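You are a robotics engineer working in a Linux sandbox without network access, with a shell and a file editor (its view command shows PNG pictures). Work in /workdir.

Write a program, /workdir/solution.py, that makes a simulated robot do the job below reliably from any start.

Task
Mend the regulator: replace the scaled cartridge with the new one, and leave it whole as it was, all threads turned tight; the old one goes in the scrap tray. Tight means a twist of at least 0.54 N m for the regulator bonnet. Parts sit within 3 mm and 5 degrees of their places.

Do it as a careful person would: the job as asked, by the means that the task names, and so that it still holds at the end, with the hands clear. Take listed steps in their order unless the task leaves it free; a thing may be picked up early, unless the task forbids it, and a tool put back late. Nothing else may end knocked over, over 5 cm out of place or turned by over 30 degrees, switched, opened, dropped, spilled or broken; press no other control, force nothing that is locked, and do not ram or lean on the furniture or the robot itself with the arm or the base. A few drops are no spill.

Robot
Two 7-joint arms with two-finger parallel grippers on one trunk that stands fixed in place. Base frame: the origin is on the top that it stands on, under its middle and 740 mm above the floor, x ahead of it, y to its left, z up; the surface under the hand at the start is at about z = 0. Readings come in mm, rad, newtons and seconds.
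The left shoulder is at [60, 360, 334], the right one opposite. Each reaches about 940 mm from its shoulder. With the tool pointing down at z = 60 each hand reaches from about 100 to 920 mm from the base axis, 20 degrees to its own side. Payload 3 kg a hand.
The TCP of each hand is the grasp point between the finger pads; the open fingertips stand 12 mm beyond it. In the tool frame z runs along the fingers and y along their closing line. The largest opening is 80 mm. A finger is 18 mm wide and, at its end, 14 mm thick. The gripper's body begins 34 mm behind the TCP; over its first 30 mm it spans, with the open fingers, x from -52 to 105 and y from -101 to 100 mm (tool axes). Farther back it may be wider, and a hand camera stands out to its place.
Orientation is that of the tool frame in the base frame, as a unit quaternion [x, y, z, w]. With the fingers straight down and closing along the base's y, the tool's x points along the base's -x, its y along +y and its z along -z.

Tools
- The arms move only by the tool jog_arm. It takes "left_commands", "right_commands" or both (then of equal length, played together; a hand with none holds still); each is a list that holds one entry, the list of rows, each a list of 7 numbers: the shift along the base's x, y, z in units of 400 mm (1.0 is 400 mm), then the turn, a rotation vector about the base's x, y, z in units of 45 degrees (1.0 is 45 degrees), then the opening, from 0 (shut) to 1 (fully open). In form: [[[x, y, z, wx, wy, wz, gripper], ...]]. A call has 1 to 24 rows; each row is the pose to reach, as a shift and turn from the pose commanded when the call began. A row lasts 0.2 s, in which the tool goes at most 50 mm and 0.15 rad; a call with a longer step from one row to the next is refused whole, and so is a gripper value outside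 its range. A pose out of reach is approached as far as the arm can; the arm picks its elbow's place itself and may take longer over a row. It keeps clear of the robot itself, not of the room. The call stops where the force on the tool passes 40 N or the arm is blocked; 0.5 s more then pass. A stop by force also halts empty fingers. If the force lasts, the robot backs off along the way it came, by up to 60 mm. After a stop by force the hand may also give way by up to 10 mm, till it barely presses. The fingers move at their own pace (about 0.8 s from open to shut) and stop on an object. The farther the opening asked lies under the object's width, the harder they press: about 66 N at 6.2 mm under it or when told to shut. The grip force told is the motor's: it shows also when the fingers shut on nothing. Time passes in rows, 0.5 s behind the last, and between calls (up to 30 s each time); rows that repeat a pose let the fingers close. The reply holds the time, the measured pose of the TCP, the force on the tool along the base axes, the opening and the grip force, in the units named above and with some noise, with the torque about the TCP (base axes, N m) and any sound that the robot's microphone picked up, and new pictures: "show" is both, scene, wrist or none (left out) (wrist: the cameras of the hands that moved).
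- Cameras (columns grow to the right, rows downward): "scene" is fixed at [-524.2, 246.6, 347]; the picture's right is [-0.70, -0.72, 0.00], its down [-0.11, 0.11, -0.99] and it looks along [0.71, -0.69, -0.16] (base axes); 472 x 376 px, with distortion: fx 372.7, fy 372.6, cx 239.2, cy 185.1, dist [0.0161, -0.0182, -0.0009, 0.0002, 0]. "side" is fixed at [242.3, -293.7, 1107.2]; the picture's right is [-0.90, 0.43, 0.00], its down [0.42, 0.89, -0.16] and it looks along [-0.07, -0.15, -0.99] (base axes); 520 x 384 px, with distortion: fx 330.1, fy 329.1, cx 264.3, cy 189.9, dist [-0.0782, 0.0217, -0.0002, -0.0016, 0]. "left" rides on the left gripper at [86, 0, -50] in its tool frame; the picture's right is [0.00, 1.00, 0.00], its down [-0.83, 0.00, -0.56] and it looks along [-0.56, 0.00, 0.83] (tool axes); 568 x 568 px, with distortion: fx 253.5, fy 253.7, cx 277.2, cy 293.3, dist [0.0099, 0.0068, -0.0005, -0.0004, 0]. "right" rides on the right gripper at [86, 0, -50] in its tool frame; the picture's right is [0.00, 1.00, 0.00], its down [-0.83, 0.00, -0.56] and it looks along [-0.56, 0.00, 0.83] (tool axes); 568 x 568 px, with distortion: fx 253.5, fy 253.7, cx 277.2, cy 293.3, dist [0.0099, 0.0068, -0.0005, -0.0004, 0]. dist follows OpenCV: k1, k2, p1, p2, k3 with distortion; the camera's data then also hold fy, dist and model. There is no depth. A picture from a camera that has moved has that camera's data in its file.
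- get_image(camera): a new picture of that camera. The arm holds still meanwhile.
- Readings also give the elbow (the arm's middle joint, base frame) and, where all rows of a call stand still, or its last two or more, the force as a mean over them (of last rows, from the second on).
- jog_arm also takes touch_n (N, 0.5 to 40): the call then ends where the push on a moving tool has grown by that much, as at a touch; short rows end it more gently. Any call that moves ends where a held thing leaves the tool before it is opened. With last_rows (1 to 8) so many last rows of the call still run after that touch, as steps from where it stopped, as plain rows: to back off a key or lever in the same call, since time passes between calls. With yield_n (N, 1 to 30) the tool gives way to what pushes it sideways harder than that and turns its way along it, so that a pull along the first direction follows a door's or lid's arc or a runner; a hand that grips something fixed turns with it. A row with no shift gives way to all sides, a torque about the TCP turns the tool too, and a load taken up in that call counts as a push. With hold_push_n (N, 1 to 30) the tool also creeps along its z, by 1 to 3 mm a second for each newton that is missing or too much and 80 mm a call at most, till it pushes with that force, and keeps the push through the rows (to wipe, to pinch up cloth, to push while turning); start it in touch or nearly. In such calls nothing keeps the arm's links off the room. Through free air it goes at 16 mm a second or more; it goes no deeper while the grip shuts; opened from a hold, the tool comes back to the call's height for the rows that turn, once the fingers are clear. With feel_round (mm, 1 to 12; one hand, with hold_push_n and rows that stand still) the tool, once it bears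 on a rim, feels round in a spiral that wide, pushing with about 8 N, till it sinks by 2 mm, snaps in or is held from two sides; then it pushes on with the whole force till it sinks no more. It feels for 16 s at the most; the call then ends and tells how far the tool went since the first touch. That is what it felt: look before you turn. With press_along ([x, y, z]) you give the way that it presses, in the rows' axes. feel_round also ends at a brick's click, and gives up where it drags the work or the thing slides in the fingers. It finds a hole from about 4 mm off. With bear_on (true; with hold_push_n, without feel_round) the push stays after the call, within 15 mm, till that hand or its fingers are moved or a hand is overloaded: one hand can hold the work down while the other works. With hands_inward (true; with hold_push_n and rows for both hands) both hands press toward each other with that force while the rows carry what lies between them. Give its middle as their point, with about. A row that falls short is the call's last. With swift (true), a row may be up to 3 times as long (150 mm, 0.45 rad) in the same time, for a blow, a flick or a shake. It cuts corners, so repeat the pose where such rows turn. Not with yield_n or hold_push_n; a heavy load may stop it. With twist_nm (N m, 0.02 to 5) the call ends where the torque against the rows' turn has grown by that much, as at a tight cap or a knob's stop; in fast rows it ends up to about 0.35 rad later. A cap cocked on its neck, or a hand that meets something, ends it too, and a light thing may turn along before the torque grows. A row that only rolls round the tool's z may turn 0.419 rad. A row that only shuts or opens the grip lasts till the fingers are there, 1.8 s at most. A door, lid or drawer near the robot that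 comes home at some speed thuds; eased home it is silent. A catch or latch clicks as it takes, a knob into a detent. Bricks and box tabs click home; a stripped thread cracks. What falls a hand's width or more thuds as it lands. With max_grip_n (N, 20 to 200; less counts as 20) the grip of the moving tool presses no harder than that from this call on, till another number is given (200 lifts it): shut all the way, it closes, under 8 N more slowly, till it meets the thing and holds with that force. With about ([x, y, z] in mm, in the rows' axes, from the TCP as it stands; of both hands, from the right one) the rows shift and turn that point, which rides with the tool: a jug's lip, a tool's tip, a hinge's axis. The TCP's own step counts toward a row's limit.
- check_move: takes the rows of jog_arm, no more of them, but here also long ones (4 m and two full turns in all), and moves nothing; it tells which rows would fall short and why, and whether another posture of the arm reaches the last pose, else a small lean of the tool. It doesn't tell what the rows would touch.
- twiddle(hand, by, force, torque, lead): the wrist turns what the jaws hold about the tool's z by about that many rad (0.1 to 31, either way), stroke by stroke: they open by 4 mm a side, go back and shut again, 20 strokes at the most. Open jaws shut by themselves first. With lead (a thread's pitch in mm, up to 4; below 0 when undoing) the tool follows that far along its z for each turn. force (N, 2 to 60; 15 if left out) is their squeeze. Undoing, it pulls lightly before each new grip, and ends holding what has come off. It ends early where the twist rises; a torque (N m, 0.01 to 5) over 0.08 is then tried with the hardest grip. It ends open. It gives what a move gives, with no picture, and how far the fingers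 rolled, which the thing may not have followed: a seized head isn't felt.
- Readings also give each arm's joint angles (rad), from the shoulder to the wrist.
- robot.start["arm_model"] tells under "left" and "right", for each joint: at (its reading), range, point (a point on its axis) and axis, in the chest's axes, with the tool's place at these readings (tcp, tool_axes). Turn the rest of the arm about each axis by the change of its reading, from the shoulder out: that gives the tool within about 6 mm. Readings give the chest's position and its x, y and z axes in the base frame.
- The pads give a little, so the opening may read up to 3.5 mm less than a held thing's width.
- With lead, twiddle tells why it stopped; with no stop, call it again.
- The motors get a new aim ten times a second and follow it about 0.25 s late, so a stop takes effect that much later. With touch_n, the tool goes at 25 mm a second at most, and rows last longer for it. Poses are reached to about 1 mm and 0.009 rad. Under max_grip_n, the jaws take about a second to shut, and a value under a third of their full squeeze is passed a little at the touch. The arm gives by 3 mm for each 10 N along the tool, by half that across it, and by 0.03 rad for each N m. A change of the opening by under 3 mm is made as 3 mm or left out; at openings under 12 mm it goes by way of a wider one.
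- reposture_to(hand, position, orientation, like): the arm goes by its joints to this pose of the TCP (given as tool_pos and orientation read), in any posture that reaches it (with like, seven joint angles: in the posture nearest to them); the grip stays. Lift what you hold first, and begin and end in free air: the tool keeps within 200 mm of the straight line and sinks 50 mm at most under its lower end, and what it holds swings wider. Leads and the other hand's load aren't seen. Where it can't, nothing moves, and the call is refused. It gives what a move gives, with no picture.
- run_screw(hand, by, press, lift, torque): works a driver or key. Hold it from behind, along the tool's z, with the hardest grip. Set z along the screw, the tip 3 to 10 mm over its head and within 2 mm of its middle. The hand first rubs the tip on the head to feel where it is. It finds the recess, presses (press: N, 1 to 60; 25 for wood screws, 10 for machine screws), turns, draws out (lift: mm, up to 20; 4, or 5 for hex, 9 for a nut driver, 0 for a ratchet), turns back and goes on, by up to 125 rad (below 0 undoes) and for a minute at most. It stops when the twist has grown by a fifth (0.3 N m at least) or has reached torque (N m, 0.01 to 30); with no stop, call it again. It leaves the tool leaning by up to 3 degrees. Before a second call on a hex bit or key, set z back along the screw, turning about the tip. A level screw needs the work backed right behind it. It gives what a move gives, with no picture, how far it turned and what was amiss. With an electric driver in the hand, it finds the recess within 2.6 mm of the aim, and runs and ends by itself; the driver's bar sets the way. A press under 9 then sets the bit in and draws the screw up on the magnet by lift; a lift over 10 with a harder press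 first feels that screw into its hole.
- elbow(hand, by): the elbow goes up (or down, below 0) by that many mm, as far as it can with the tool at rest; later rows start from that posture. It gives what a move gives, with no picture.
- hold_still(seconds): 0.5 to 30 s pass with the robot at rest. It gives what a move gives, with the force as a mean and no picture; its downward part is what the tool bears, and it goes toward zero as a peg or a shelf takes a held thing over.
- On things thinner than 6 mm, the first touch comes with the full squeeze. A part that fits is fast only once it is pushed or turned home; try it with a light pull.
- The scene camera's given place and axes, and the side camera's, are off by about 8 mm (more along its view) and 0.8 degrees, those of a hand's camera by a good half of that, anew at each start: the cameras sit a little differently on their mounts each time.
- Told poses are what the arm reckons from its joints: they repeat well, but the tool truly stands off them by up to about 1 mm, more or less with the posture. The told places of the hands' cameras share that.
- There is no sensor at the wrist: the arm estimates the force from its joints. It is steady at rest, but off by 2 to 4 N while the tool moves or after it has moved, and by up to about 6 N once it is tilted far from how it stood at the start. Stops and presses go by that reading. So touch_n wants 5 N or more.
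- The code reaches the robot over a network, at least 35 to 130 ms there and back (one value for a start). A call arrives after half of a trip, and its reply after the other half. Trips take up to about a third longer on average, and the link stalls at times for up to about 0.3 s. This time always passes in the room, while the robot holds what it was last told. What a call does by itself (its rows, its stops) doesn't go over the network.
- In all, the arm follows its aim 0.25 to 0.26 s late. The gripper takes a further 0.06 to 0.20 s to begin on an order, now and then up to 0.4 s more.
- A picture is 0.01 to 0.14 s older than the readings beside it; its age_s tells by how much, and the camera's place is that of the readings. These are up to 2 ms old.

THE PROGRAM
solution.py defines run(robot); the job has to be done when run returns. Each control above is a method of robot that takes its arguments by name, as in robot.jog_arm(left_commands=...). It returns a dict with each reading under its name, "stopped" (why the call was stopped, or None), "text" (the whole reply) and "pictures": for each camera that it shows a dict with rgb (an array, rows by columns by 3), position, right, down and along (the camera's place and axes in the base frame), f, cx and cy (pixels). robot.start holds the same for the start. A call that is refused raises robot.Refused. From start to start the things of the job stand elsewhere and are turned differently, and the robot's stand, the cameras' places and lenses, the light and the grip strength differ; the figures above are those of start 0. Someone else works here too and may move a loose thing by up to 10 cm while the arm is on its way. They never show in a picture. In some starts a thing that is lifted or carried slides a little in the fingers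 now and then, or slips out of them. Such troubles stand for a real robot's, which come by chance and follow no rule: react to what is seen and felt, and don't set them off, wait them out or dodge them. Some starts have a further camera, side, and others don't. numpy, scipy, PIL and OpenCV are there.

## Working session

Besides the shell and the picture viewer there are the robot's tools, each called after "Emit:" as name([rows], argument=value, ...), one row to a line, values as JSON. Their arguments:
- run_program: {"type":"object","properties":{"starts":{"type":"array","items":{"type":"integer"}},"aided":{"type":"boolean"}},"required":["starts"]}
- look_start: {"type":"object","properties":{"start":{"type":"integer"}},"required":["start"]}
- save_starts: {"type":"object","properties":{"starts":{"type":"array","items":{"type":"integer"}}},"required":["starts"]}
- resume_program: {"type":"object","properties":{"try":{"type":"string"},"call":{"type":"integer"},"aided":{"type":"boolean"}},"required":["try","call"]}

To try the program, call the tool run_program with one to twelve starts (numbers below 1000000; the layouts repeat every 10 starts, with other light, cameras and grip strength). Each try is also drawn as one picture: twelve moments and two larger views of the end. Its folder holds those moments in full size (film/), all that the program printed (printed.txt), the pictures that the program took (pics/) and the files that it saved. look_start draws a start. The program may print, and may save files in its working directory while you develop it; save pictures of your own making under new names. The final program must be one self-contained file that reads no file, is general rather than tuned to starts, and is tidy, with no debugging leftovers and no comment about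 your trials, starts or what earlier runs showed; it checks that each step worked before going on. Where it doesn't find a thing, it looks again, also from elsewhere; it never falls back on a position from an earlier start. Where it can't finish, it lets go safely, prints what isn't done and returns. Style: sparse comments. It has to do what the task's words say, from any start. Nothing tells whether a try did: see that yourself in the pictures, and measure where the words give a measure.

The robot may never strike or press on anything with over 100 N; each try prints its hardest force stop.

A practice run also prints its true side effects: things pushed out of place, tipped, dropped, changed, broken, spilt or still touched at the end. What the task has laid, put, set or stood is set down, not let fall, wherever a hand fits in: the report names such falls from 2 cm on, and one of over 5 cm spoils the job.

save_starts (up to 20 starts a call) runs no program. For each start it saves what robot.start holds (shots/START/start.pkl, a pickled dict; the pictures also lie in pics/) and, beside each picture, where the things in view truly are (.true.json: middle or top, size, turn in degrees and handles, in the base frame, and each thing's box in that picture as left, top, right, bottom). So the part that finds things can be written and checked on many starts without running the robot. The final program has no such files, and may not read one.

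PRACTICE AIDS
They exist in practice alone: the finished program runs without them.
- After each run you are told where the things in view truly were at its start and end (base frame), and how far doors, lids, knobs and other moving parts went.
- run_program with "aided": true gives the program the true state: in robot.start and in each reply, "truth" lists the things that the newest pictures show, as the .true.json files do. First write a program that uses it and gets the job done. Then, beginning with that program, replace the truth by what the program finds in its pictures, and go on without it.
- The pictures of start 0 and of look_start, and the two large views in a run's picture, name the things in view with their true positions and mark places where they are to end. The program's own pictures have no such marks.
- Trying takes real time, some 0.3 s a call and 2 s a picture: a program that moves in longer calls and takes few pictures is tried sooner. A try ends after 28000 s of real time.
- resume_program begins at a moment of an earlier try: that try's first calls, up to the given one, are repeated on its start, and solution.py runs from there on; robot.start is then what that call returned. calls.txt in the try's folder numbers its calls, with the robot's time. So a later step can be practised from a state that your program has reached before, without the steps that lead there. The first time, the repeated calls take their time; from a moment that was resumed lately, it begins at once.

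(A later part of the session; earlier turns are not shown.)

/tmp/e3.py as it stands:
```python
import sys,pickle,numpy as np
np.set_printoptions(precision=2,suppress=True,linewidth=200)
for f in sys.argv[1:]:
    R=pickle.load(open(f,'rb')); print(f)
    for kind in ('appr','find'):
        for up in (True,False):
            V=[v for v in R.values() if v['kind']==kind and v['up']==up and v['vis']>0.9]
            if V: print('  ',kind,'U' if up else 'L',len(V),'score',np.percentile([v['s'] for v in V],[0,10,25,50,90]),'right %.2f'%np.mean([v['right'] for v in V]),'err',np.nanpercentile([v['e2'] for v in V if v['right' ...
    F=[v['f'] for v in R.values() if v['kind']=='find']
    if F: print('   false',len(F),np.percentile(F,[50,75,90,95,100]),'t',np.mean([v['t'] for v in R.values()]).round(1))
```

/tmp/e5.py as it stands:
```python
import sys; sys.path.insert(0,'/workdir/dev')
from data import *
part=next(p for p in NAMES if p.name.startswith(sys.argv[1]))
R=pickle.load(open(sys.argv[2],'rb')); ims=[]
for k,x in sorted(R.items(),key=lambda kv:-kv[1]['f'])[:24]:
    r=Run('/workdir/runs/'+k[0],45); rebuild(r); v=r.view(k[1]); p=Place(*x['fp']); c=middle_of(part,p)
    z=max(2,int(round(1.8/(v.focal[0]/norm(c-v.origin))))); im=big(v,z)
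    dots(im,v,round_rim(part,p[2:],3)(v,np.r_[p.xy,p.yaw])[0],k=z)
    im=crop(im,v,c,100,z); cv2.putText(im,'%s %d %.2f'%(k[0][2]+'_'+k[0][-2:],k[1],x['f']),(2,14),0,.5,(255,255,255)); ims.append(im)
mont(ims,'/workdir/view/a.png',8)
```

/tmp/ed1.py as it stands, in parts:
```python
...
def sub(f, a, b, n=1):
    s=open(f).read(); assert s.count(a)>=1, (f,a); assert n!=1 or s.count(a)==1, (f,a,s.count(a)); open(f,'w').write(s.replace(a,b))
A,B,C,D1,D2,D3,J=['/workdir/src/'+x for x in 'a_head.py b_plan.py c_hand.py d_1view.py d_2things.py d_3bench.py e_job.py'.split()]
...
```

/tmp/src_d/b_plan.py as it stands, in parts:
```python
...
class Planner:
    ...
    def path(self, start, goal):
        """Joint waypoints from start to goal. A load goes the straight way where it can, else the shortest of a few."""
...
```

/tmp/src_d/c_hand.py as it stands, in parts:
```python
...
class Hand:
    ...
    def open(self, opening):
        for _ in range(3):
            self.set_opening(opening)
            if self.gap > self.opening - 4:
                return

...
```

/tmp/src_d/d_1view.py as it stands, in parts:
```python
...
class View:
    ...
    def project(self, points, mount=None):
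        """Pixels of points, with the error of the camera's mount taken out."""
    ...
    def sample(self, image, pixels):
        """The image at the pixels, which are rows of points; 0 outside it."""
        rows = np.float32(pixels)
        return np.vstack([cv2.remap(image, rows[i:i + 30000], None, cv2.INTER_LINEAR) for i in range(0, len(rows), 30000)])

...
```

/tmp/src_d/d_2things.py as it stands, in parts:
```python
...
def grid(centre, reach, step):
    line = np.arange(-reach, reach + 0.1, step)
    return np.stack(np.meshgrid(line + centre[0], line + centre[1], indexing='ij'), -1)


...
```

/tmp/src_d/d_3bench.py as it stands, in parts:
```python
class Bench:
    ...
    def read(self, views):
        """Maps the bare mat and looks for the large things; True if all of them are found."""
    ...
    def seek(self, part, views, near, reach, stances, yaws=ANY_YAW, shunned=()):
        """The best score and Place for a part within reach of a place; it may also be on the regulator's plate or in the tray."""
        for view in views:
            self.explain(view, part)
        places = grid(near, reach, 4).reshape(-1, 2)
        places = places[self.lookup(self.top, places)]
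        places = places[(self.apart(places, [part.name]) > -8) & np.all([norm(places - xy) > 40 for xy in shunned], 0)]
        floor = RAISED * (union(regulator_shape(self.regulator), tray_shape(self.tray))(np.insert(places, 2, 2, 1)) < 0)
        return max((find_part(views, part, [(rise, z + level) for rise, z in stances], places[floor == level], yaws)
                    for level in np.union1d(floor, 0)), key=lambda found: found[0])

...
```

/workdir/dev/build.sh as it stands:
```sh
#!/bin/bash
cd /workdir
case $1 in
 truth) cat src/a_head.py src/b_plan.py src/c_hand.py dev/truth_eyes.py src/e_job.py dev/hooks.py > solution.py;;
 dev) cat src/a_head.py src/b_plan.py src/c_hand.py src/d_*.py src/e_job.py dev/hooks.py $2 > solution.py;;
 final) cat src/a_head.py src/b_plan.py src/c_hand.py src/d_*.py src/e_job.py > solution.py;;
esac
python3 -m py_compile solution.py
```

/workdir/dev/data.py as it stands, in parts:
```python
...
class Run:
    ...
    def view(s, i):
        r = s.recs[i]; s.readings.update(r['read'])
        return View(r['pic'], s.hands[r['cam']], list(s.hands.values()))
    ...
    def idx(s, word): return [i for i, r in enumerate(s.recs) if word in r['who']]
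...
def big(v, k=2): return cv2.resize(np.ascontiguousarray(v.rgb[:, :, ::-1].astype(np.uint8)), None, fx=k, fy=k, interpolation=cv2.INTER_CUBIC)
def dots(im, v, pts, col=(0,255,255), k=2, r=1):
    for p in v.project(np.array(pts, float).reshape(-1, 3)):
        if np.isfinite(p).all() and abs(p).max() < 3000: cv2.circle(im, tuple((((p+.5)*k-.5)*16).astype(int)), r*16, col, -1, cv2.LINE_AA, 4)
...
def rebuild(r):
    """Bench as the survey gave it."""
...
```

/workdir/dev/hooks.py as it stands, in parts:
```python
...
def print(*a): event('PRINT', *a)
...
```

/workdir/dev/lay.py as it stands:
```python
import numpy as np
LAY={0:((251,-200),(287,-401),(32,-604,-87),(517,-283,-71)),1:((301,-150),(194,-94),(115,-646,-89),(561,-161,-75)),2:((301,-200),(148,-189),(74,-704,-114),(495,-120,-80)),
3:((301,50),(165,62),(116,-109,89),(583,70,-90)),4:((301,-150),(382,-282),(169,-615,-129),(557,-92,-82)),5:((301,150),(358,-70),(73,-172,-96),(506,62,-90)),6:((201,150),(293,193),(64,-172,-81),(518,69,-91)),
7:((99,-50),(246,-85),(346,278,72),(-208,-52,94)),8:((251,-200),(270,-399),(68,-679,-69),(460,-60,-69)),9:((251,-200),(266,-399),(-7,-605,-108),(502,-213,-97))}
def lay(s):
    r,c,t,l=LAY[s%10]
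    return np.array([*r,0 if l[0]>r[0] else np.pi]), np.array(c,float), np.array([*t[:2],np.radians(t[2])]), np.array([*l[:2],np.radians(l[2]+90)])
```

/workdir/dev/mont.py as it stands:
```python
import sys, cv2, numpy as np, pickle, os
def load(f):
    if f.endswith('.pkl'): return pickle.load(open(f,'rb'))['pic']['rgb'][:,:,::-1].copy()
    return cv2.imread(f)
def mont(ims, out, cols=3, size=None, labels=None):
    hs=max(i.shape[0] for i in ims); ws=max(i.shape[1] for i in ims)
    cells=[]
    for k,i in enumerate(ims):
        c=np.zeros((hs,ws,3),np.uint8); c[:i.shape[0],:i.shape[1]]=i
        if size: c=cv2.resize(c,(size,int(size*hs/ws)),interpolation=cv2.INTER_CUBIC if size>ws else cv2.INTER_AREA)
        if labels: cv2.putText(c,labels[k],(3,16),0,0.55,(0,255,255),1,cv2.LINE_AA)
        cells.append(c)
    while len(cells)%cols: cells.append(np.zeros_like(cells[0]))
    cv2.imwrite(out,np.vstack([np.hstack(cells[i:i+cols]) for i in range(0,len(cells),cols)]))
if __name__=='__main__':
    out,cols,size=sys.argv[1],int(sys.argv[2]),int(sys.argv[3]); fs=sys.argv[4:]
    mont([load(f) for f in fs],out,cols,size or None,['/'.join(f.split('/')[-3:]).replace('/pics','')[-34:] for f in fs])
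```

```bash
cd /workdir; python3 - <<'EOF'
exec(open('/tmp/ed1.py').read())
sub(D3,"for level in np.union1d(floor, 0)), key=lambda found: found[0])","for level in np.unique(floor)), key=lambda found: found[0], default=(0.0, None))")
sub('/tmp/src_016/d_3bench.py',"for level in np.union1d(floor, 0)), key=lambda found: found[0])","for level in np.unique(floor)), key=lambda found: found[0], default=(0.0, None))")
EOF
export OMP_NUM_THREADS=1 OPENBLAS_NUM_THREADS=1; rm -rf /tmp/src_d; cp -r src /tmp/src_d; pgrep -fa e2.py
for v in 016 d; do SRC=/tmp/src_$v python3 /tmp/e2.py old /tmp/old_$v.pkl 2 & done; wait; python3 /tmp/e3.py /tmp/{old,new,bonnet}_{016,d}.pkl
```

```text
/tmp/old_016.pkl
   appr U 3 score [0.25 0.26 0.29 0.34 0.83] right 0.67 err [3.49 5.71 6.27]
   appr L 7 score [0.35 0.57 0.72 0.77 0.88] right 1.00 err [ 1.21  9.71 19.94]
   find U 9 score [0.23 0.47 0.54 0.63 0.76] right 0.89 err [1.79 4.04 4.12]
   find L 13 score [0.37 0.53 0.58 0.75 0.92] right 1.00 err [ 2.21 13.65 19.4 ]
   false 30 [0.32 0.44 0.53 0.56 0.62] t 1.2
/tmp/old_d.pkl
   appr U 3 score [0.25 0.26 0.29 0.34 0.83] right 0.67 err [3.49 5.71 6.27]
   appr L 7 score [0.35 0.57 0.72 0.77 0.88] right 1.00 err [ 1.21  9.71 19.94]
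   find U 9 score [0.23 0.47 0.54 0.63 0.76] right 0.89 err [1.79 4.04 4.12]
   find L 13 score [0.37 0.53 0.58 0.75 0.92] right 1.00 err [ 2.21 13.65 19.4 ]
   false 30 [0.33 0.45 0.53 0.56 0.62] t 1.2
/tmp/new_016.pkl
   appr U 31 score [0.66 0.88 0.91 0.98 1.  ] right 1.00 err [1.12 2.22 2.69]
   appr L 1 score [0.68 0.68 0.68 0.68 0.68] right 1.00 err [0.94 0.94 0.94]
   find U 17 score [0.39 0.57 0.68 0.92 0.98] right 0.88 err [1.71 3.52 9.08]
   find L 7 score [0.46 0.55 0.62 0.66 0.89] right 1.00 err [3.49 4.45 4.54]
   false 30 [0.31 0.5  0.55 0.56 0.64] t 1.2
/tmp/new_d.pkl
   appr U 31 score [0.67 0.88 0.91 0.98 1.  ] right 1.00 err [1.12 2.22 2.69]
   appr L 1 score [0.7 0.7 0.7 0.7 0.7] right 1.00 err [0.94 0.94 0.94]
   find U 17 score [0.39 0.58 0.7  0.92 0.98] right 0.82 err [1.6  3.58 9.08]
   find L 7 score [0.47 0.55 0.63 0.66 0.9 ] right 1.00 err [3.41 4.45 4.54]
   false 30 [0.31 0.51 0.55 0.56 0.64] t 1.2
/tmp/bonnet_016.pkl
   appr U 14 score [0.38 0.78 0.83 0.89 0.95] right 0.93 err [2.59 5.43 6.35]
   appr L 1 score [1. 1. 1. 1. 1.] right 1.00 err [1.15 1.15 1.15]
   find U 21 score [0.63 0.83 0.86 0.88 0.93] right 1.00 err [2.56 5.03 8.92]
   find L 10 score [0.51 0.59 0.67 0.8  0.98] right 1.00 err [2.11 4.34 9.93]
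   false 36 [0.03 0.08 0.11 0.12 0.14] t 1.2
/tmp/bonnet_d.pkl
   appr U 14 score [0.38 0.78 0.83 0.89 0.95] right 0.93 err [2.59 5.43 6.35]
   appr L 1 score [1. 1. 1. 1. 1.] right 1.00 err [1.15 1.15 1.15]
   find U 21 score [0.63 0.83 0.86 0.88 0.93] right 1.00 err [2.56 5.03 8.92]
   find L 10 score [0.51 0.59 0.67 0.8  0.98] right 1.00 err [2.06 4.33 9.93]
   false 36 [0.08 0.1  0.12 0.13 0.16] t 1.2
```

```bash
cd /workdir; export OMP_NUM_THREADS=1 OPENBLAS_NUM_THREADS=1; sed -i 's/\[:24\]/[:16]/' /tmp/e5.py; python3 /tmp/e5.py old /tmp/old_d.pkl; cp view/a.png /tmp/a1.png; python3 /tmp/e5.py new /tmp/new_d.pkl; python3 -c "
import cv2,numpy as np
cv2.imwrite('/workdir/view/a.png',np.vstack([cv2.imread('/tmp/a1.png'),cv2.imread('/workdir/view/a.png')]))"
```

```text
(no output)
```

View /workdir/view/a.png

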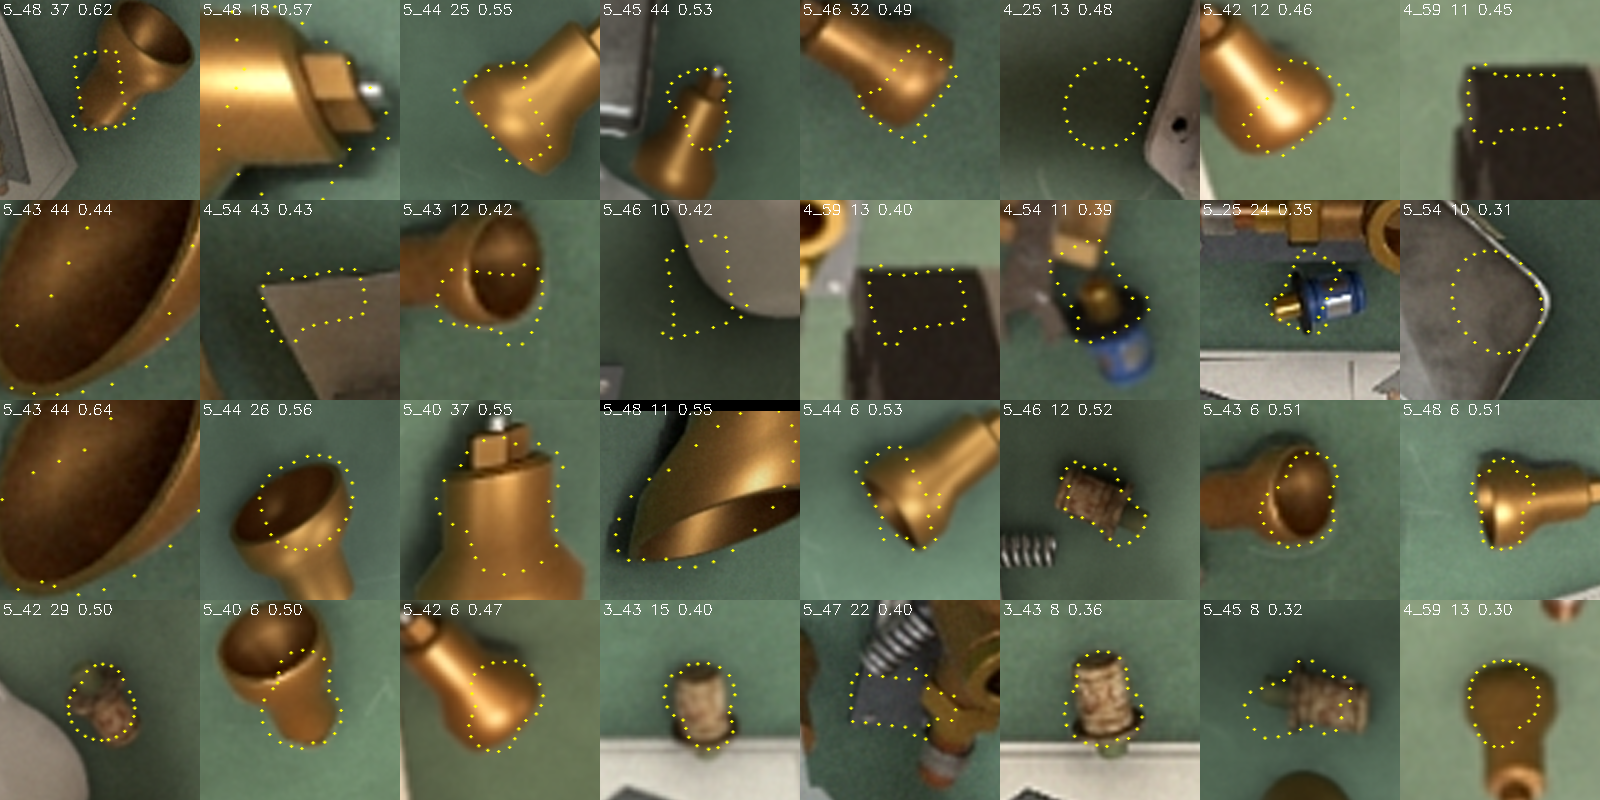

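```bash
cd /workdir; grep -n -B4 -A3 'no free place' runs/016_start68/log.txt | sed -E 's/ +/ /g' | cut -c1-150; cat > /tmp/d8.py <<'EOF'
import sys; sys.path.insert(0,'/workdir/dev')
from data import *
r=Run('/workdir/runs/016_start68',12); b=rebuild(r); ims=[]
for i in r.idx('park')[:3]:
    v=r.view(i); xy=r.hands[r.recs[i]['cam']].pos[:2]; im=big(v,1); P=np.insert(grid(xy,40,5),2,0,-1); dots(im,v,P[::2,::2],k=1)
    print(i,xy,(v.sample(v.layers['thing']*v.clear,v.project(P))>.95).mean())
    ims+= [im,cv2.cvtColor(np.uint8(v.layers['thing']*v.clear*255),cv2.COLOR_GRAY2BGR)]
mont(ims[2:4],'/workdir/view/a.png',2)
EOF
python3 /tmp/d8.py
```

```text
82-64 take_bonnet_off>park>visit>travel l t162 cpu1.3 [228.4, -196.5, 237.2] y-84.0 F [-1.6, -0.8, -3.8] T -0.01 g 34.0 dev 0.01 
83-65 take_bonnet_off>park>visit>travel l t164 [208.1, -192.9, 259.0] y-32.0 F [-0.4, 1.2, -0.6] T -0.06 g 33.8 dev 0.08 
84-66 take_bonnet_off>park>visit>travel l t166 [143.7, -167.9, 214.5] y13.8 F [0.2, 1.1, -1.1] T 0.11 g 33.8 dev 0.01 
85-67 take_bonnet_off>park PIC p07 
86:!! 67 TROUBLE no free place for the bonnet
87- # station l [224. -8. 56.] yaw -0.23 lean 0.00 sweep 0.0 room 33
88-68 recover>park>visit>travel l t169 [224.6, -7.9, 215.2] y-13.3 F [-0.7, -1.2, -2.3] T -0.02 g 33.8 dev 0.03 
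89-69 recover>park PIC p08 
6 [ 143.7 -167.9] 0.1522491349480969
7 [224.6  -7.9] 0.0
8 [432.3 310.8] 0.0
```

View /workdir/view/a.png

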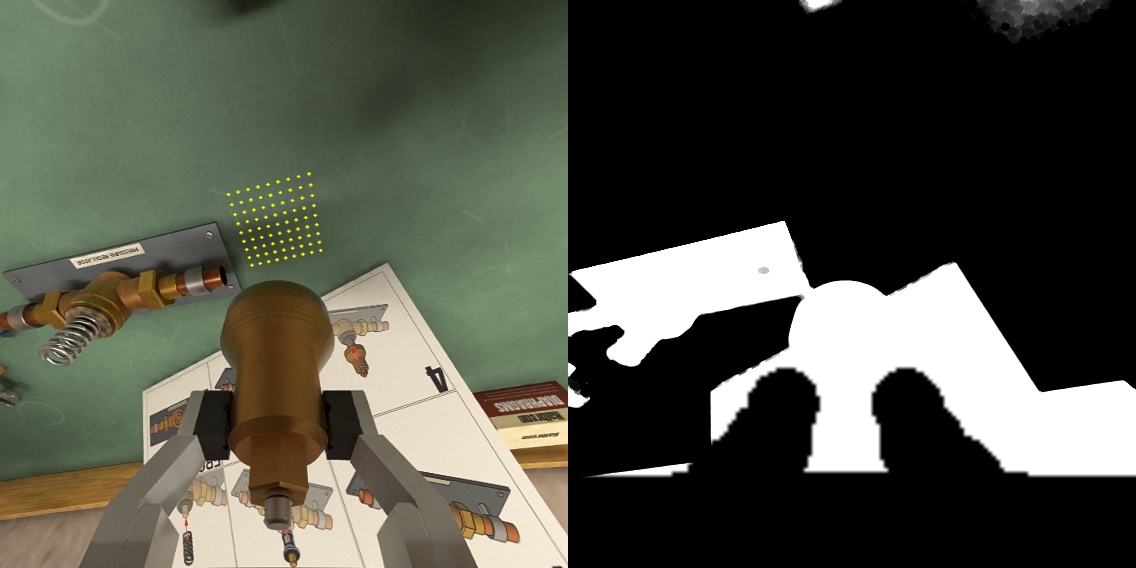

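```bash
cd /workdir; dev/build.sh dev dev/drop.py; rm -rf /tmp/src_017; cp -r src /tmp/src_017
```

```text
(no output)
```

Emit:
run_program(starts=[100,101,102,103,104,105,106,107,108,109,110,111], aided=true)

```text
start 100: the program ran to its end; ended at 1211 s after 388 calls; force stops 0; side effects: none; picture: runs/017_start100/film.png
truly, at the start (base frame, mm): new cartridge middle [287.0, -401.0, 28.0], turned -56.0 degrees; regulator bonnet middle [251.0, -200.0, 106.0], turned -90.0 degrees; scrap tray top [32.0, -604.0, 4.0], turned -87.0 degrees; leaflet middle [517.0, -283.0, 133.0], turned -71.0 degrees; bonnet spanner middle [238.0, -567.0, 22.0], turned -3.0 degrees
truly, at the end (base frame, mm): new cartridge middle [251.0, -200.0, 66.0], turned -57.0 degrees; regulator bonnet middle [251.0, -200.0, 106.0], turned 136.0 degrees; scaled cartridge middle [22.0, -606.0, 22.0], turned -166.0 degrees; scrap tray top [32.0, -604.0, 4.0], turned -87.0 degrees; bonnet spanner middle [238.0, -567.0, 22.0], turned -3.0 degrees
263 t>visit>travel>_hs>_maybe ['heard: thud']
264 MOVED regulator bonnet [581.0, 46.0, 33.0] [584.  49.  22.] 103
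265 TROUBLE the bonnet slipped out of the fingers
275 FIND bonnet [585.  48.  21.] -0.2 true [584.0, 49.0, 22.0] 103 n 275 rel [333. 248.  22.]
293 TROUBLE the bonnet cannot be taken all the way
END t1211 calls 388 cpu 161

start 101: the program did not end by itself; ended at 497 s after 200 calls; force stops 0; side effects: prv worn was dropped, not set down; picture: runs/017_start101/film.png
truly, at the start (base frame, mm): new cartridge middle [194.0, -94.0, 28.0], turned -177.0 degrees; regulator bonnet middle [301.0, -150.0, 106.0], turned -90.0 degrees; scrap tray top [115.0, -646.0, 4.0], turned -89.0 degrees; leaflet middle [561.0, -161.0, 133.0], turned -75.0 degrees; bonnet spanner middle [289.0, -385.0, 22.0], turned 15.0 degrees; tool rest middle [289.0, -385.0, 10.0], turned 15.0 degrees
truly, at the end (base frame, mm): new cartridge middle [194.0, -94.0, 28.0], turned -177.0 degrees; regulator bonnet middle [494.0, 215.0, 22.0], turned -94.0 degrees; scaled cartridge middle [463.0, -184.0, 18.0], turned 63.0 degrees; scrap tray top [115.0, -646.0, 4.0], turned -89.0 degrees; leaflet middle [576.0, -158.0, 133.0], turned -80.0 degrees; inlet strainer middle [166.0, 750.0, 12.0], turned -90.0 degrees

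start 102: the program ran to its end; ended at 972 s after 400 calls; force stops 0; side effects: prv worn was dropped, not set down; picture: runs/017_start102/film.png
truly, at the start (base frame, mm): new cartridge middle [148.0, -189.0, 28.0], turned -4.0 degrees; regulator bonnet middle [301.0, -200.0, 106.0], turned -90.0 degrees; scrap tray top [74.0, -704.0, 4.0], turned -114.0 degrees; leaflet middle [495.0, -120.0, 133.0], turned -80.0 degrees; bonnet spanner middle [221.0, -471.0, 22.0], turned 2.0 degrees; tool rest middle [220.0, -471.0, 10.0], turned 2.0 degrees
truly, at the end (base frame, mm): new cartridge middle [301.0, -200.0, 66.0], turned 32.0 degrees; regulator bonnet middle [301.0, -200.0, 106.0], turned 99.0 degrees; scaled cartridge middle [372.0, -196.0, 18.0], turned 41.0 degrees; scrap tray top [74.0, -704.0, 4.0], turned -114.0 degrees; inlet strainer middle [166.0, 700.0, 12.0], turned -90.0 degrees; stubby screwdriver middle [34.0, 734.0, 54.0], turned 80.0 degrees; volute casing middle [218.0, 837.0, 25.0], turned -70.0 degrees
268 FIND spring [195.  90.  21.] 1.6 true [195.0, 91.0, 21.0] 0 n 268 rel [-106.  291.   21.]
305 INJECT bonnet [ 150.3 -107.8  215.1]
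306 t>visit>travel>_hs>_maybe ['heard: thud']
308 TROUBLE the bonnet slipped out of the fingers
322 FIND bonnet [150. -96.  21.] -0.2 true [149.0, -95.0, 22.0] 103 n 322 rel [-152.  105.   22.]
END t972 calls 400 cpu 194

start 103: the program ran to its end; ended at 1360 s after 565 calls; force stops 0; side effects: none; picture: runs/017_start103/film.png
truly, at the start (base frame, mm): new cartridge middle [165.0, 62.0, 28.0], turned -28.0 degrees; regulator bonnet middle [301.0, 50.0, 106.0], turned -90.0 degrees; scrap tray top [116.0, -109.0, 4.0], turned 89.0 degrees; leaflet middle [583.0, 70.0, 133.0], turned -90.0 degrees; diaphragm box middle [661.0, 550.0, 30.0], turned -86.0 degrees; bonnet spanner middle [451.0, -310.0, 22.0], turned 0.0 degrees; tool rest middle [451.0, -310.0, 10.0], turned 0.0 degrees
truly, at the end (base frame, mm): new cartridge middle [301.0, 51.0, 66.0], turned 116.0 degrees; regulator bonnet middle [301.0, 50.0, 106.0], turned 146.0 degrees; scaled cartridge middle [125.0, -101.0, 22.0], turned -18.0 degrees; scrap tray top [118.0, -109.0, 4.0], turned 89.0 degrees
435 etch>lift>pick>_jr>_maybe ['heard: thud']
437 TROUBLE the bonnet slipped out of the fingers
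447 FIND bonnet [426. 431.  21.] -0.2 true [428.0, 431.0, 22.0] 103 n 447 rel [129. 380.  22.]
469 TROUBLE the bonnet cannot be taken all the way
495 TROUBLE the bonnet cannot be taken all the way
END t1360 calls 565 cpu 238

start 104: the program ran to its end; ended at 1447 s after 461 calls; force stops 1, the hardest at 40 N; side effects: none; picture: runs/017_start104/film.png
truly, at the start (base frame, mm): new cartridge middle [382.0, -282.0, 28.0], turned -160.0 degrees; regulator bonnet middle [301.0, -150.0, 106.0], turned -90.0 degrees; scrap tray top [169.0, -615.0, 4.0], turned -129.0 degrees; leaflet middle [557.0, -92.0, 133.0], turned -82.0 degrees; bonnet spanner middle [320.0, -425.0, 22.0], turned -20.0 degrees; tool rest middle [320.0, -425.0, 10.0], turned -20.0 degrees
truly, at the end (base frame, mm): new cartridge middle [301.0, -150.0, 66.0], turned 105.0 degrees; regulator bonnet middle [301.0, -150.0, 106.0], turned 46.0 degrees; scaled cartridge middle [156.0, -631.0, 32.0], turned 36.0 degrees; scrap tray top [169.0, -615.0, 4.0], turned -129.0 degrees
330 MOVED regulator bonnet [241.0, -3.0, 32.0] [246.  -6.  22.] 103
331 TROUBLE the bonnet slipped out of the fingers
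345 FIND bonnet [247.  -9.  21.] -0.2 true [246.0, -6.0, 22.0] 103 n 345 rel [-55. 144.  22.]
365 TROUBLE the bonnet cannot be taken all the way
386 TROUBLE the bonnet cannot be taken all the way
END t1447 calls 461 cpu 157

start 105: the program did not end by itself; ended at 305 s after 125 calls; force stops 0; side effects: prv bonnet is still touched; picture: runs/017_start105/film.png
truly, at the start (base frame, mm): new cartridge middle [358.0, -70.0, 28.0], turned 161.0 degrees; regulator bonnet middle [301.0, 150.0, 106.0], turned -90.0 degrees; scrap tray top [73.0, -172.0, 4.0], turned -96.0 degrees; leaflet middle [506.0, 62.0, 133.0], turned -90.0 degrees; bonnet spanner middle [465.0, -234.0, 22.0], turned -20.0 degrees; tool rest middle [465.0, -234.0, 10.0], turned -20.0 degrees; diaphragm box middle [661.0, 650.0, 30.0], turned -86.0 degrees
truly, at the end (base frame, mm): new cartridge middle [358.0, -70.0, 28.0], turned 161.0 degrees; regulator spring middle [301.0, 150.0, 99.0], turned -90.0 degrees; regulator bonnet middle [2.0, -229.0, 25.0], turned -109.0 degrees; scaled cartridge middle [301.0, 150.0, 66.0], turned -90.0 degrees; scrap tray top [76.0, -160.0, 4.0], turned -101.0 degrees; bonnet spanner middle [465.0, -234.0, 22.0], turned -20.0 degrees; scrap tray middle [76.0, -160.0, 13.0], turned -101.0 degrees; tool rest middle [465.0, -234.0, 10.0], turned -20.0 degrees

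start 106: the program ran to its end; ended at 3119 s after 1017 calls; force stops 0; side effects: prv worn was dropped, not set down; picture: runs/017_start106/film.png
truly, at the start (base frame, mm): new cartridge middle [293.0, 193.0, 28.0], turned 113.0 degrees; regulator bonnet middle [201.0, 150.0, 106.0], turned -90.0 degrees; scrap tray top [64.0, -172.0, 4.0], turned -81.0 degrees; leaflet middle [518.0, 69.0, 133.0], turned -91.0 degrees; diaphragm box middle [561.0, 650.0, 30.0], turned -86.0 degrees; bonnet spanner middle [293.0, -160.0, 22.0], turned -2.0 degrees
truly, at the end (base frame, mm): new cartridge middle [201.0, 151.0, 66.0], turned 155.0 degrees; regulator spring middle [201.0, 150.0, 99.0], turned -150.0 degrees; regulator bonnet middle [201.0, 150.0, 106.0], turned -146.0 degrees; scaled cartridge middle [172.0, 45.0, 36.0], turned -53.0 degrees; scrap tray top [64.0, -172.0, 4.0], turned -81.0 degrees
862 FIND bonnet [509. 348.  21.] -0.2 true [509.0, 349.0, 22.0] 103 n 862 rel [308. 199.  22.]
882 TROUBLE the bonnet cannot be taken all the way
903 TROUBLE the bonnet cannot be taken all the way
921 TROUBLE the bonnet cannot be taken all the way
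940 TROUBLE the bonnet cannot be taken all the way
END t3119 calls 1017 cpu 721

start 107: the program ran to its end; ended at 1320 s after 424 calls; force stops 0; side effects: prv cartridge is still touched; picture: runs/017_start107/film.png
truly, at the start (base frame, mm): new cartridge middle [246.0, -85.0, 28.0], turned -39.0 degrees; regulator bonnet middle [99.0, -50.0, 106.0], turned 90.0 degrees; scrap tray top [346.0, 278.0, 4.0], turned 72.0 degrees; scrap tray middle [346.0, 278.0, 13.0], turned 72.0 degrees
truly, at the end (base frame, mm): new cartridge middle [69.0, -4.0, 57.0], turned -154.0 degrees; regulator spring middle [40.0, -78.0, 25.0], turned 86.0 degrees; regulator bonnet middle [20.0, -83.0, 23.0], turned 102.0 degrees; scaled cartridge middle [366.0, 277.0, 22.0], turned -32.0 degrees; scrap tray top [349.0, 276.0, 4.0], turned 71.0 degrees; bonnet spanner middle [95.0, 230.0, 22.0], turned -167.0 degrees; scrap tray middle [349.0, 276.0, 13.0], turned 71.0 degrees; tool rest middle [95.0, 230.0, 10.0], turned -167.0 degrees
386 TROUBLE the new cartridge is not to be seen
386 FIND new cartridge None None true [69.0, -4.0, 57.0] 108 n 386 rel [ 30. -46.  57.]
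422 TROUBLE the new cartridge is not to be seen
422 FIND new cartridge None None true [69.0, -4.0, 57.0] 108 n 422 rel [ 30. -46.  57.]
PRINT Stopped, as the new cartridge is not to be seen. Not done: fit the new cartridge; fit the spring; screw the bonnet on tight; move the hands clear.
END t1320 calls 422 cpu 249

start 108: the program ran to its end; ended at 1777 s after 670 calls; force stops 0; side effects: none; picture: runs/017_start108/film.png
truly, at the start (base frame, mm): new cartridge middle [270.0, -399.0, 28.0], turned -41.0 degrees; regulator bonnet middle [251.0, -200.0, 106.0], turned -90.0 degrees; scrap tray top [68.0, -679.0, 4.0], turned -69.0 degrees; leaflet middle [460.0, -60.0, 133.0], turned -69.0 degrees; bonnet spanner middle [302.0, -494.0, 22.0], turned 8.0 degrees; tool rest middle [302.0, -494.0, 10.0], turned 8.0 degrees
truly, at the end (base frame, mm): new cartridge middle [251.0, -200.0, 66.0], turned -13.0 degrees; regulator spring middle [251.0, -200.0, 99.0], turned -151.0 degrees; regulator bonnet middle [151.0, -246.0, 22.0], turned -54.0 degrees; scaled cartridge middle [71.0, -656.0, 22.0], turned -49.0 degrees; scrap tray top [68.0, -679.0, 4.0], turned -69.0 degrees; leaflet middle [460.0, -60.0, 133.0], turned -69.0 degrees
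657 FIND bonnet [ 150. -248.   21.] -0.2 true [151.0, -246.0, 22.0] 103 n 657 rel [-100.  -46.   22.]
657 TROUBLE the bonnet is out of clear reach
670 FIND bonnet [ 151. -247.   21.] -0.2 true [151.0, -246.0, 22.0] 103 n 670 rel [-100.  -46.   22.]
670 TROUBLE the bonnet is out of clear reach
PRINT Stopped, as the bonnet is out of clear reach. Not done: screw the bonnet on tight; move the hands clear.
END t1777 calls 670 cpu 430

start 109: the program ran to its end; ended at 1691 s after 689 calls; force stops 0; side effects: prv worn was dropped, not set down; picture: runs/017_start109/film.png
truly, at the start (base frame, mm): new cartridge middle [266.0, -399.0, 28.0], turned -122.0 degrees; regulator bonnet middle [251.0, -200.0, 106.0], turned -90.0 degrees; scrap tray top [-7.0, -605.0, 4.0], turned -108.0 degrees; leaflet middle [502.0, -213.0, 133.0], turned -97.0 degrees; bonnet spanner middle [225.0, -613.0, 22.0], turned 22.0 degrees
truly, at the end (base frame, mm): new cartridge middle [251.0, -200.0, 66.0], turned -136.0 degrees; regulator bonnet middle [251.0, -200.0, 106.0], turned 135.0 degrees; scaled cartridge middle [15.0, -62.0, 18.0], turned -101.0 degrees; scrap tray top [-7.0, -605.0, 4.0], turned -108.0 degrees; bonnet spanner middle [225.0, -613.0, 22.0], turned 22.0 degrees; tool rest middle [225.0, -613.0, 10.0], turned 22.0 degrees
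540 FIND bonnet [386. -51.  21.] -0.2 true [387.0, -50.0, 22.0] 103 n 540 rel [135. 151.  22.]
553 TROUBLE the fingers did not find the bonnet
566 FIND bonnet [419. -61.  21.] -0.2 true [421.0, -60.0, 21.0] 102 n 566 rel [169. 141.  21.]
587 TROUBLE the bonnet cannot be taken all the way
590 TROUBLE the bonnet has been moved
END t1691 calls 688 cpu 437

start 110: the program ran to its end; ended at 1546 s after 638 calls; force stops 0; side effects: prv bonnet was dropped, not set down; picture: runs/017_start110/film.png
truly, at the start (base frame, mm): new cartridge middle [287.0, -401.0, 28.0], turned -56.0 degrees; regulator bonnet middle [251.0, -200.0, 106.0], turned -90.0 degrees; scrap tray top [32.0, -604.0, 4.0], turned -87.0 degrees; leaflet middle [517.0, -283.0, 133.0], turned -71.0 degrees; bonnet spanner middle [238.0, -567.0, 22.0], turned -3.0 degrees; tool rest middle [238.0, -567.0, 10.0], turned -3.0 degrees
truly, at the end (base frame, mm): new cartridge middle [251.0, -200.0, 66.0], turned -38.0 degrees; regulator spring middle [251.0, -200.0, 99.0], turned -132.0 degrees; regulator bonnet middle [251.0, -200.0, 106.0], turned -153.0 degrees; scaled cartridge middle [31.0, -618.0, 22.0], turned -27.0 degrees; scrap tray top [32.0, -604.0, 4.0], turned -87.0 degrees; bonnet spanner middle [235.0, -540.0, 17.0], turned -38.0 degrees
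540 MOVED regulator bonnet [368.0, -434.0, 42.0] [ 351. -592.   21.] 104
540 MOVED bonnet spanner [238.0, -567.0, 22.0] [ 230. -567.   22.] 2
547 FIND bonnet [ 352. -593.   21.] -0.2 true [351.0, -592.0, 21.0] 104 n 547 rel [  99. -392.   21.]
554 MOVED bonnet spanner [230.0, -567.0, 22.0] [ 243. -535.   18.] 172
556 MOVED bonnet spanner [243.0, -536.0, 18.0] [ 235. -540.   17.] 173
END t1546 calls 635 cpu 301

start 111: the program ran to its end; ended at 657 s after 259 calls; force stops 0; side effects: none; picture: runs/017_start111/film.png
truly, at the start (base frame, mm): new cartridge middle [194.0, -94.0, 28.0], turned -177.0 degrees; regulator bonnet middle [301.0, -150.0, 106.0], turned -90.0 degrees; scrap tray top [115.0, -646.0, 4.0], turned -89.0 degrees; leaflet middle [561.0, -161.0, 133.0], turned -75.0 degrees; bonnet spanner middle [289.0, -384.0, 22.0], turned 15.0 degrees; tool rest middle [289.0, -384.0, 10.0], turned 15.0 degrees
truly, at the end (base frame, mm): new cartridge middle [301.0, -150.0, 66.0], turned -177.0 degrees; regulator spring middle [434.0, -96.0, 13.0], turned 94.0 degrees; regulator bonnet middle [430.0, -137.0, 41.0], turned 114.0 degrees; scaled cartridge middle [111.0, -648.0, 32.0], turned 97.0 degrees; scrap tray top [115.0, -646.0, 4.0], turned -89.0 degrees; leaflet middle [584.0, -159.0, 133.0], turned -79.0 degrees; bonnet spanner middle [289.0, -384.0, 22.0], turned 15.0 degrees; tool rest middle [289.0, -384.0, 10.0], turned 15.0 degrees
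247 FIND spring [435. -96.  12.] 0.0 true [434.0, -96.0, 13.0] 90 n 247 rel [133.  54.  13.]
247 TROUBLE the spring is out of clear reach
259 FIND spring [435. -96.  12.] 0.0 true [434.0, -96.0, 13.0] 90 n 259 rel [133.  54.  13.]
259 TROUBLE the spring is out of clear reach
PRINT Stopped, as the spring is out of clear reach. Not done: fit the spring; screw the bonnet on tight; move the hands clear.
END t657 calls 259 cpu 142
```

```bash
cd /workdir; for s in 101 105; do echo == $s; cat runs/017_start$s/printed.txt | tail -20 | cut -c1-250; grep '^!!' runs/017_start$s/log.txt | cut -c1-170; tail -8 runs/017_start$s/log.txt | sed -E 's/ +/ /g' | cut -c1-200; ls -la --time-style=full-iso runs/017_start$s/log.txt runs/017_start$s/p00.pkl; done
```

```text
== 101
!! 63 INJECT bonnet [ 302.1 -149.5  215.3]
!! 64 MOVED leaflet [561.0, -161.0, 133.0] [ 576. -158.  133.] 0
!! 64 k>visit>travel>_hs>_maybe ['heard: thud, thud']
!! 65 MOVED regulator bonnet [417.0, 153.0, 30.0] [494. 215.  22.] 103
!! 66 TROUBLE the bonnet slipped out of the fingers
!! 82 FIND bonnet [494. 215.  21.] -0.2 true [494.0, 215.0, 22.0] 103 n 82 rel [192. 365.  22.]
!! 91 INJECT spring [455.5  46.1 306.3]
!! 92 k>visit>travel>_hs>_maybe ['heard: thud, thud']
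!! 94 TROUBLE the spring slipped out of the fingers
!! 96 MOVED regulator spring [301.0, -150.0, 99.0] [419. 256.  13.] 90
!! 101 FIND spring [417. 255.  12.] 0.0 true [419.0, 256.0, 13.0] 90 n 101 rel [117. 406.  13.]
!! 115 INJECT old cartridge [ 300.6 -150.1  215.5]
!! 116 d>visit>travel>_hs>_maybe ['heard: thud']
!! 118 TROUBLE the old cartridge slipped out of the fingers
!! 132 MOVED scaled cartridge [301.0, -150.0, 66.0] [ 463. -184.   18.] 80
!! 163 FIND old cartridge [ 459. -187.   18.] 0.2 true [463.0, -184.0, 18.0] 80 n 163 rel [162. -34.  18.]
!! 178 TROUBLE the fingers met something over the old cartridge
 # find_part bonnet 0.08 [ 455.8 -180.2 2.62 -0.21] true [494.0, 215.0, 22.0] 103 -94.0
 # find_part spring 0.34 [ 447.8 -177.2 2.62 0. ] true [419.0, 256.0, 13.0] 90 -165.0
 # find_part new cartridge 0.30 [ 439.8 -179.2 2.81 0.17] true [194.0, -94.0, 28.0] 0 -177.0
 # station r [458.8 -57.2 400. ] yaw -1.57 lean 0.00 sweep 0.0 room 90
197 _jf>find>visit>travel>_hs r t493 cpu7.6 [486.5, -170.1, 315.2] y152.8 F [2.0, 1.5, -1.1] T -0.17 g 79.8 dev 0.05 
198 _jf>find>visit>travel>_hs r t495 [474.5, -106.8, 368.4] y-147.5 F [0.7, 1.5, -1.7] T -0.26 g 79.8 dev 0.05 
199 _jf>find>visit>travel>_hs r t497 [458.8, -57.3, 400.2] y-90.0 F [2.5, 0.9, -1.0] T -0.24 g 79.8 dev 0.06 
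200 scrap_old>recall>_jf>find PIC p30 
-rw-r--r-- 1 agent agent   31004 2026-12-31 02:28:57.574536022 +0000 runs/017_start101/log.txt
-rw-r--r-- 1 agent agent 3073496 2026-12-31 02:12:12.318487964 +0000 runs/017_start101/p00.pkl
== 105
!! 65 INJECT bonnet [250.2  51.  275.8]
!! 66 k>visit>travel>_hs>_maybe ['heard: thud']
!! 68 TROUBLE the bonnet slipped out of the fingers
123 _jf>find>visit>travel>_hs r t303 [278.6, -281.8, 406.6] y-45.4 F [0.9, -1.0, 0.5] T -0.01 g 0.0 dev 0.03 
124 _jf>find>visit>travel>_hs r t305 [255.6, -217.1, 400.3] y-90.2 F [2.2, -0.2, -0.7] T -0.03 g 0.0 dev 0.01 
125 take_bonnet_off>recall>_jf>find PIC p16 
 # find_part bonnet 0.38 [ 24.5 -241.5 5.95 -0.21] true [2.0, -229.0, 25.0] 116 -109.0
 # find_part bonnet 0.31 [ 31.5 -235.5 -0.2 -0.21] true [2.0, -229.0, 25.0] 116 -109.0
 # station r [ -30.5 -241.5 250. ] yaw 0.00 lean 0.00 sweep 0.0 room -inf
 # station l [ -30.5 -241.5 250. ] yaw 0.00 lean 0.00 sweep 0.0 room -26
 # station r [-105.5 -241.5 400. ] yaw 0.00 lean 0.00 sweep 0.0 room 58
-rw-r--r-- 1 agent agent   18785 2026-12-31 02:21:14.214513870 +0000 runs/017_start105/log.txt
-rw-r--r-- 1 agent agent 3073616 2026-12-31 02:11:49.971394613 +0000 runs/017_start105/p00.pkl
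```

```bash
cd /workdir; free -m; cat /sys/fs/cgroup/memory.max /sys/fs/cgroup/memory.events /sys/fs/cgroup/memory.peak 2>&1; dmesg 2>&1 | tail -5; ulimit -a | grep -i 'mem\|cpu'; ls runs/017_start105 runs/017_start101 | tr '\n' ' '; wc -c runs/017_start10[15]/printed.txt; tail -3 runs/017_start105/calls.txt; df -h /workdir /tmp | cat; du -sh runs; ps aux --sort=-rss | head -5 | cut -c1-200
```

```text
               total        used        free      shared  buff/cache   available
Mem:            3984         306        3761          13          81        3678
Swap:              0           0           0
cat: /sys/fs/cgroup/memory.max: No such file or directory
cat: /sys/fs/cgroup/memory.events: No such file or directory
cat: /sys/fs/cgroup/memory.peak: No such file or directory
bash: line 391: dmesg: command not found
max locked memory           (kbytes, -l) 8192
max memory size             (kbytes, -m) unlimited
cpu time                   (seconds, -t) unlimited
virtual memory              (kbytes, -v) unlimited
runs/017_start101: calls.txt film film.png log.txt p00.pkl p01.pkl p02.pkl p03.pkl p04.pkl p05.pkl p06.pkl p07.pkl p08.pkl p09.pkl p10.pkl p11.pkl p12.pkl p13.pkl p14.pkl p15.pkl p16.pkl p17.pkl p18.pkl p19.pkl p20.pkl p21.pkl p22.pkl p23.pkl p24.pkl p25.pkl p26.pkl p27.pkl p28.pkl p29.pkl p30.pkl pics printed.txt solution.py  runs/017_start105: calls.txt film film.png log.txt p00.pkl p01.pkl p02.pkl p03.pkl p04.pkl p05.pkl p06.pkl p07.pkl p08.pkl p09.pkl p10.pkl p11.pkl p12.pkl p13.pkl p14.pkl p15.pkl p16.pkl pics printed.txt solution.py 0 runs/017_start101/printed.txt
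0 runs/017_start105/printed.txt
0 total
123 302.9 s reposture_to
124 305.0 s reposture_to
125 305.1 s get_image
Filesystem      Size  Used Avail Use% Mounted on
/dev/vda        252G  6.9G   75G   9% /
/dev/vda        252G  6.9G   75G   9% /
5.4G	runs
USER       PID %CPU %MEM    VSZ   RSS TTY      STAT START   TIME COMMAND
root         1  0.4  0.3  66300 14432 ?        S<Ll Dec30   3:59 /process_api --firecracker-init --addr 0.0.0.0:2024 --max-ws-buffer-size 32768 --block-local-connections --log-vsock-port 5002 --contro
agent     7805  0.0  0.1   7112  4204 ?        R    03:49   0:00 ps aux --sort=-rss
agent      449  0.0  0.0   6072  3524 ?        Ss   Dec30   0:00 bash /dev/fd/3
```

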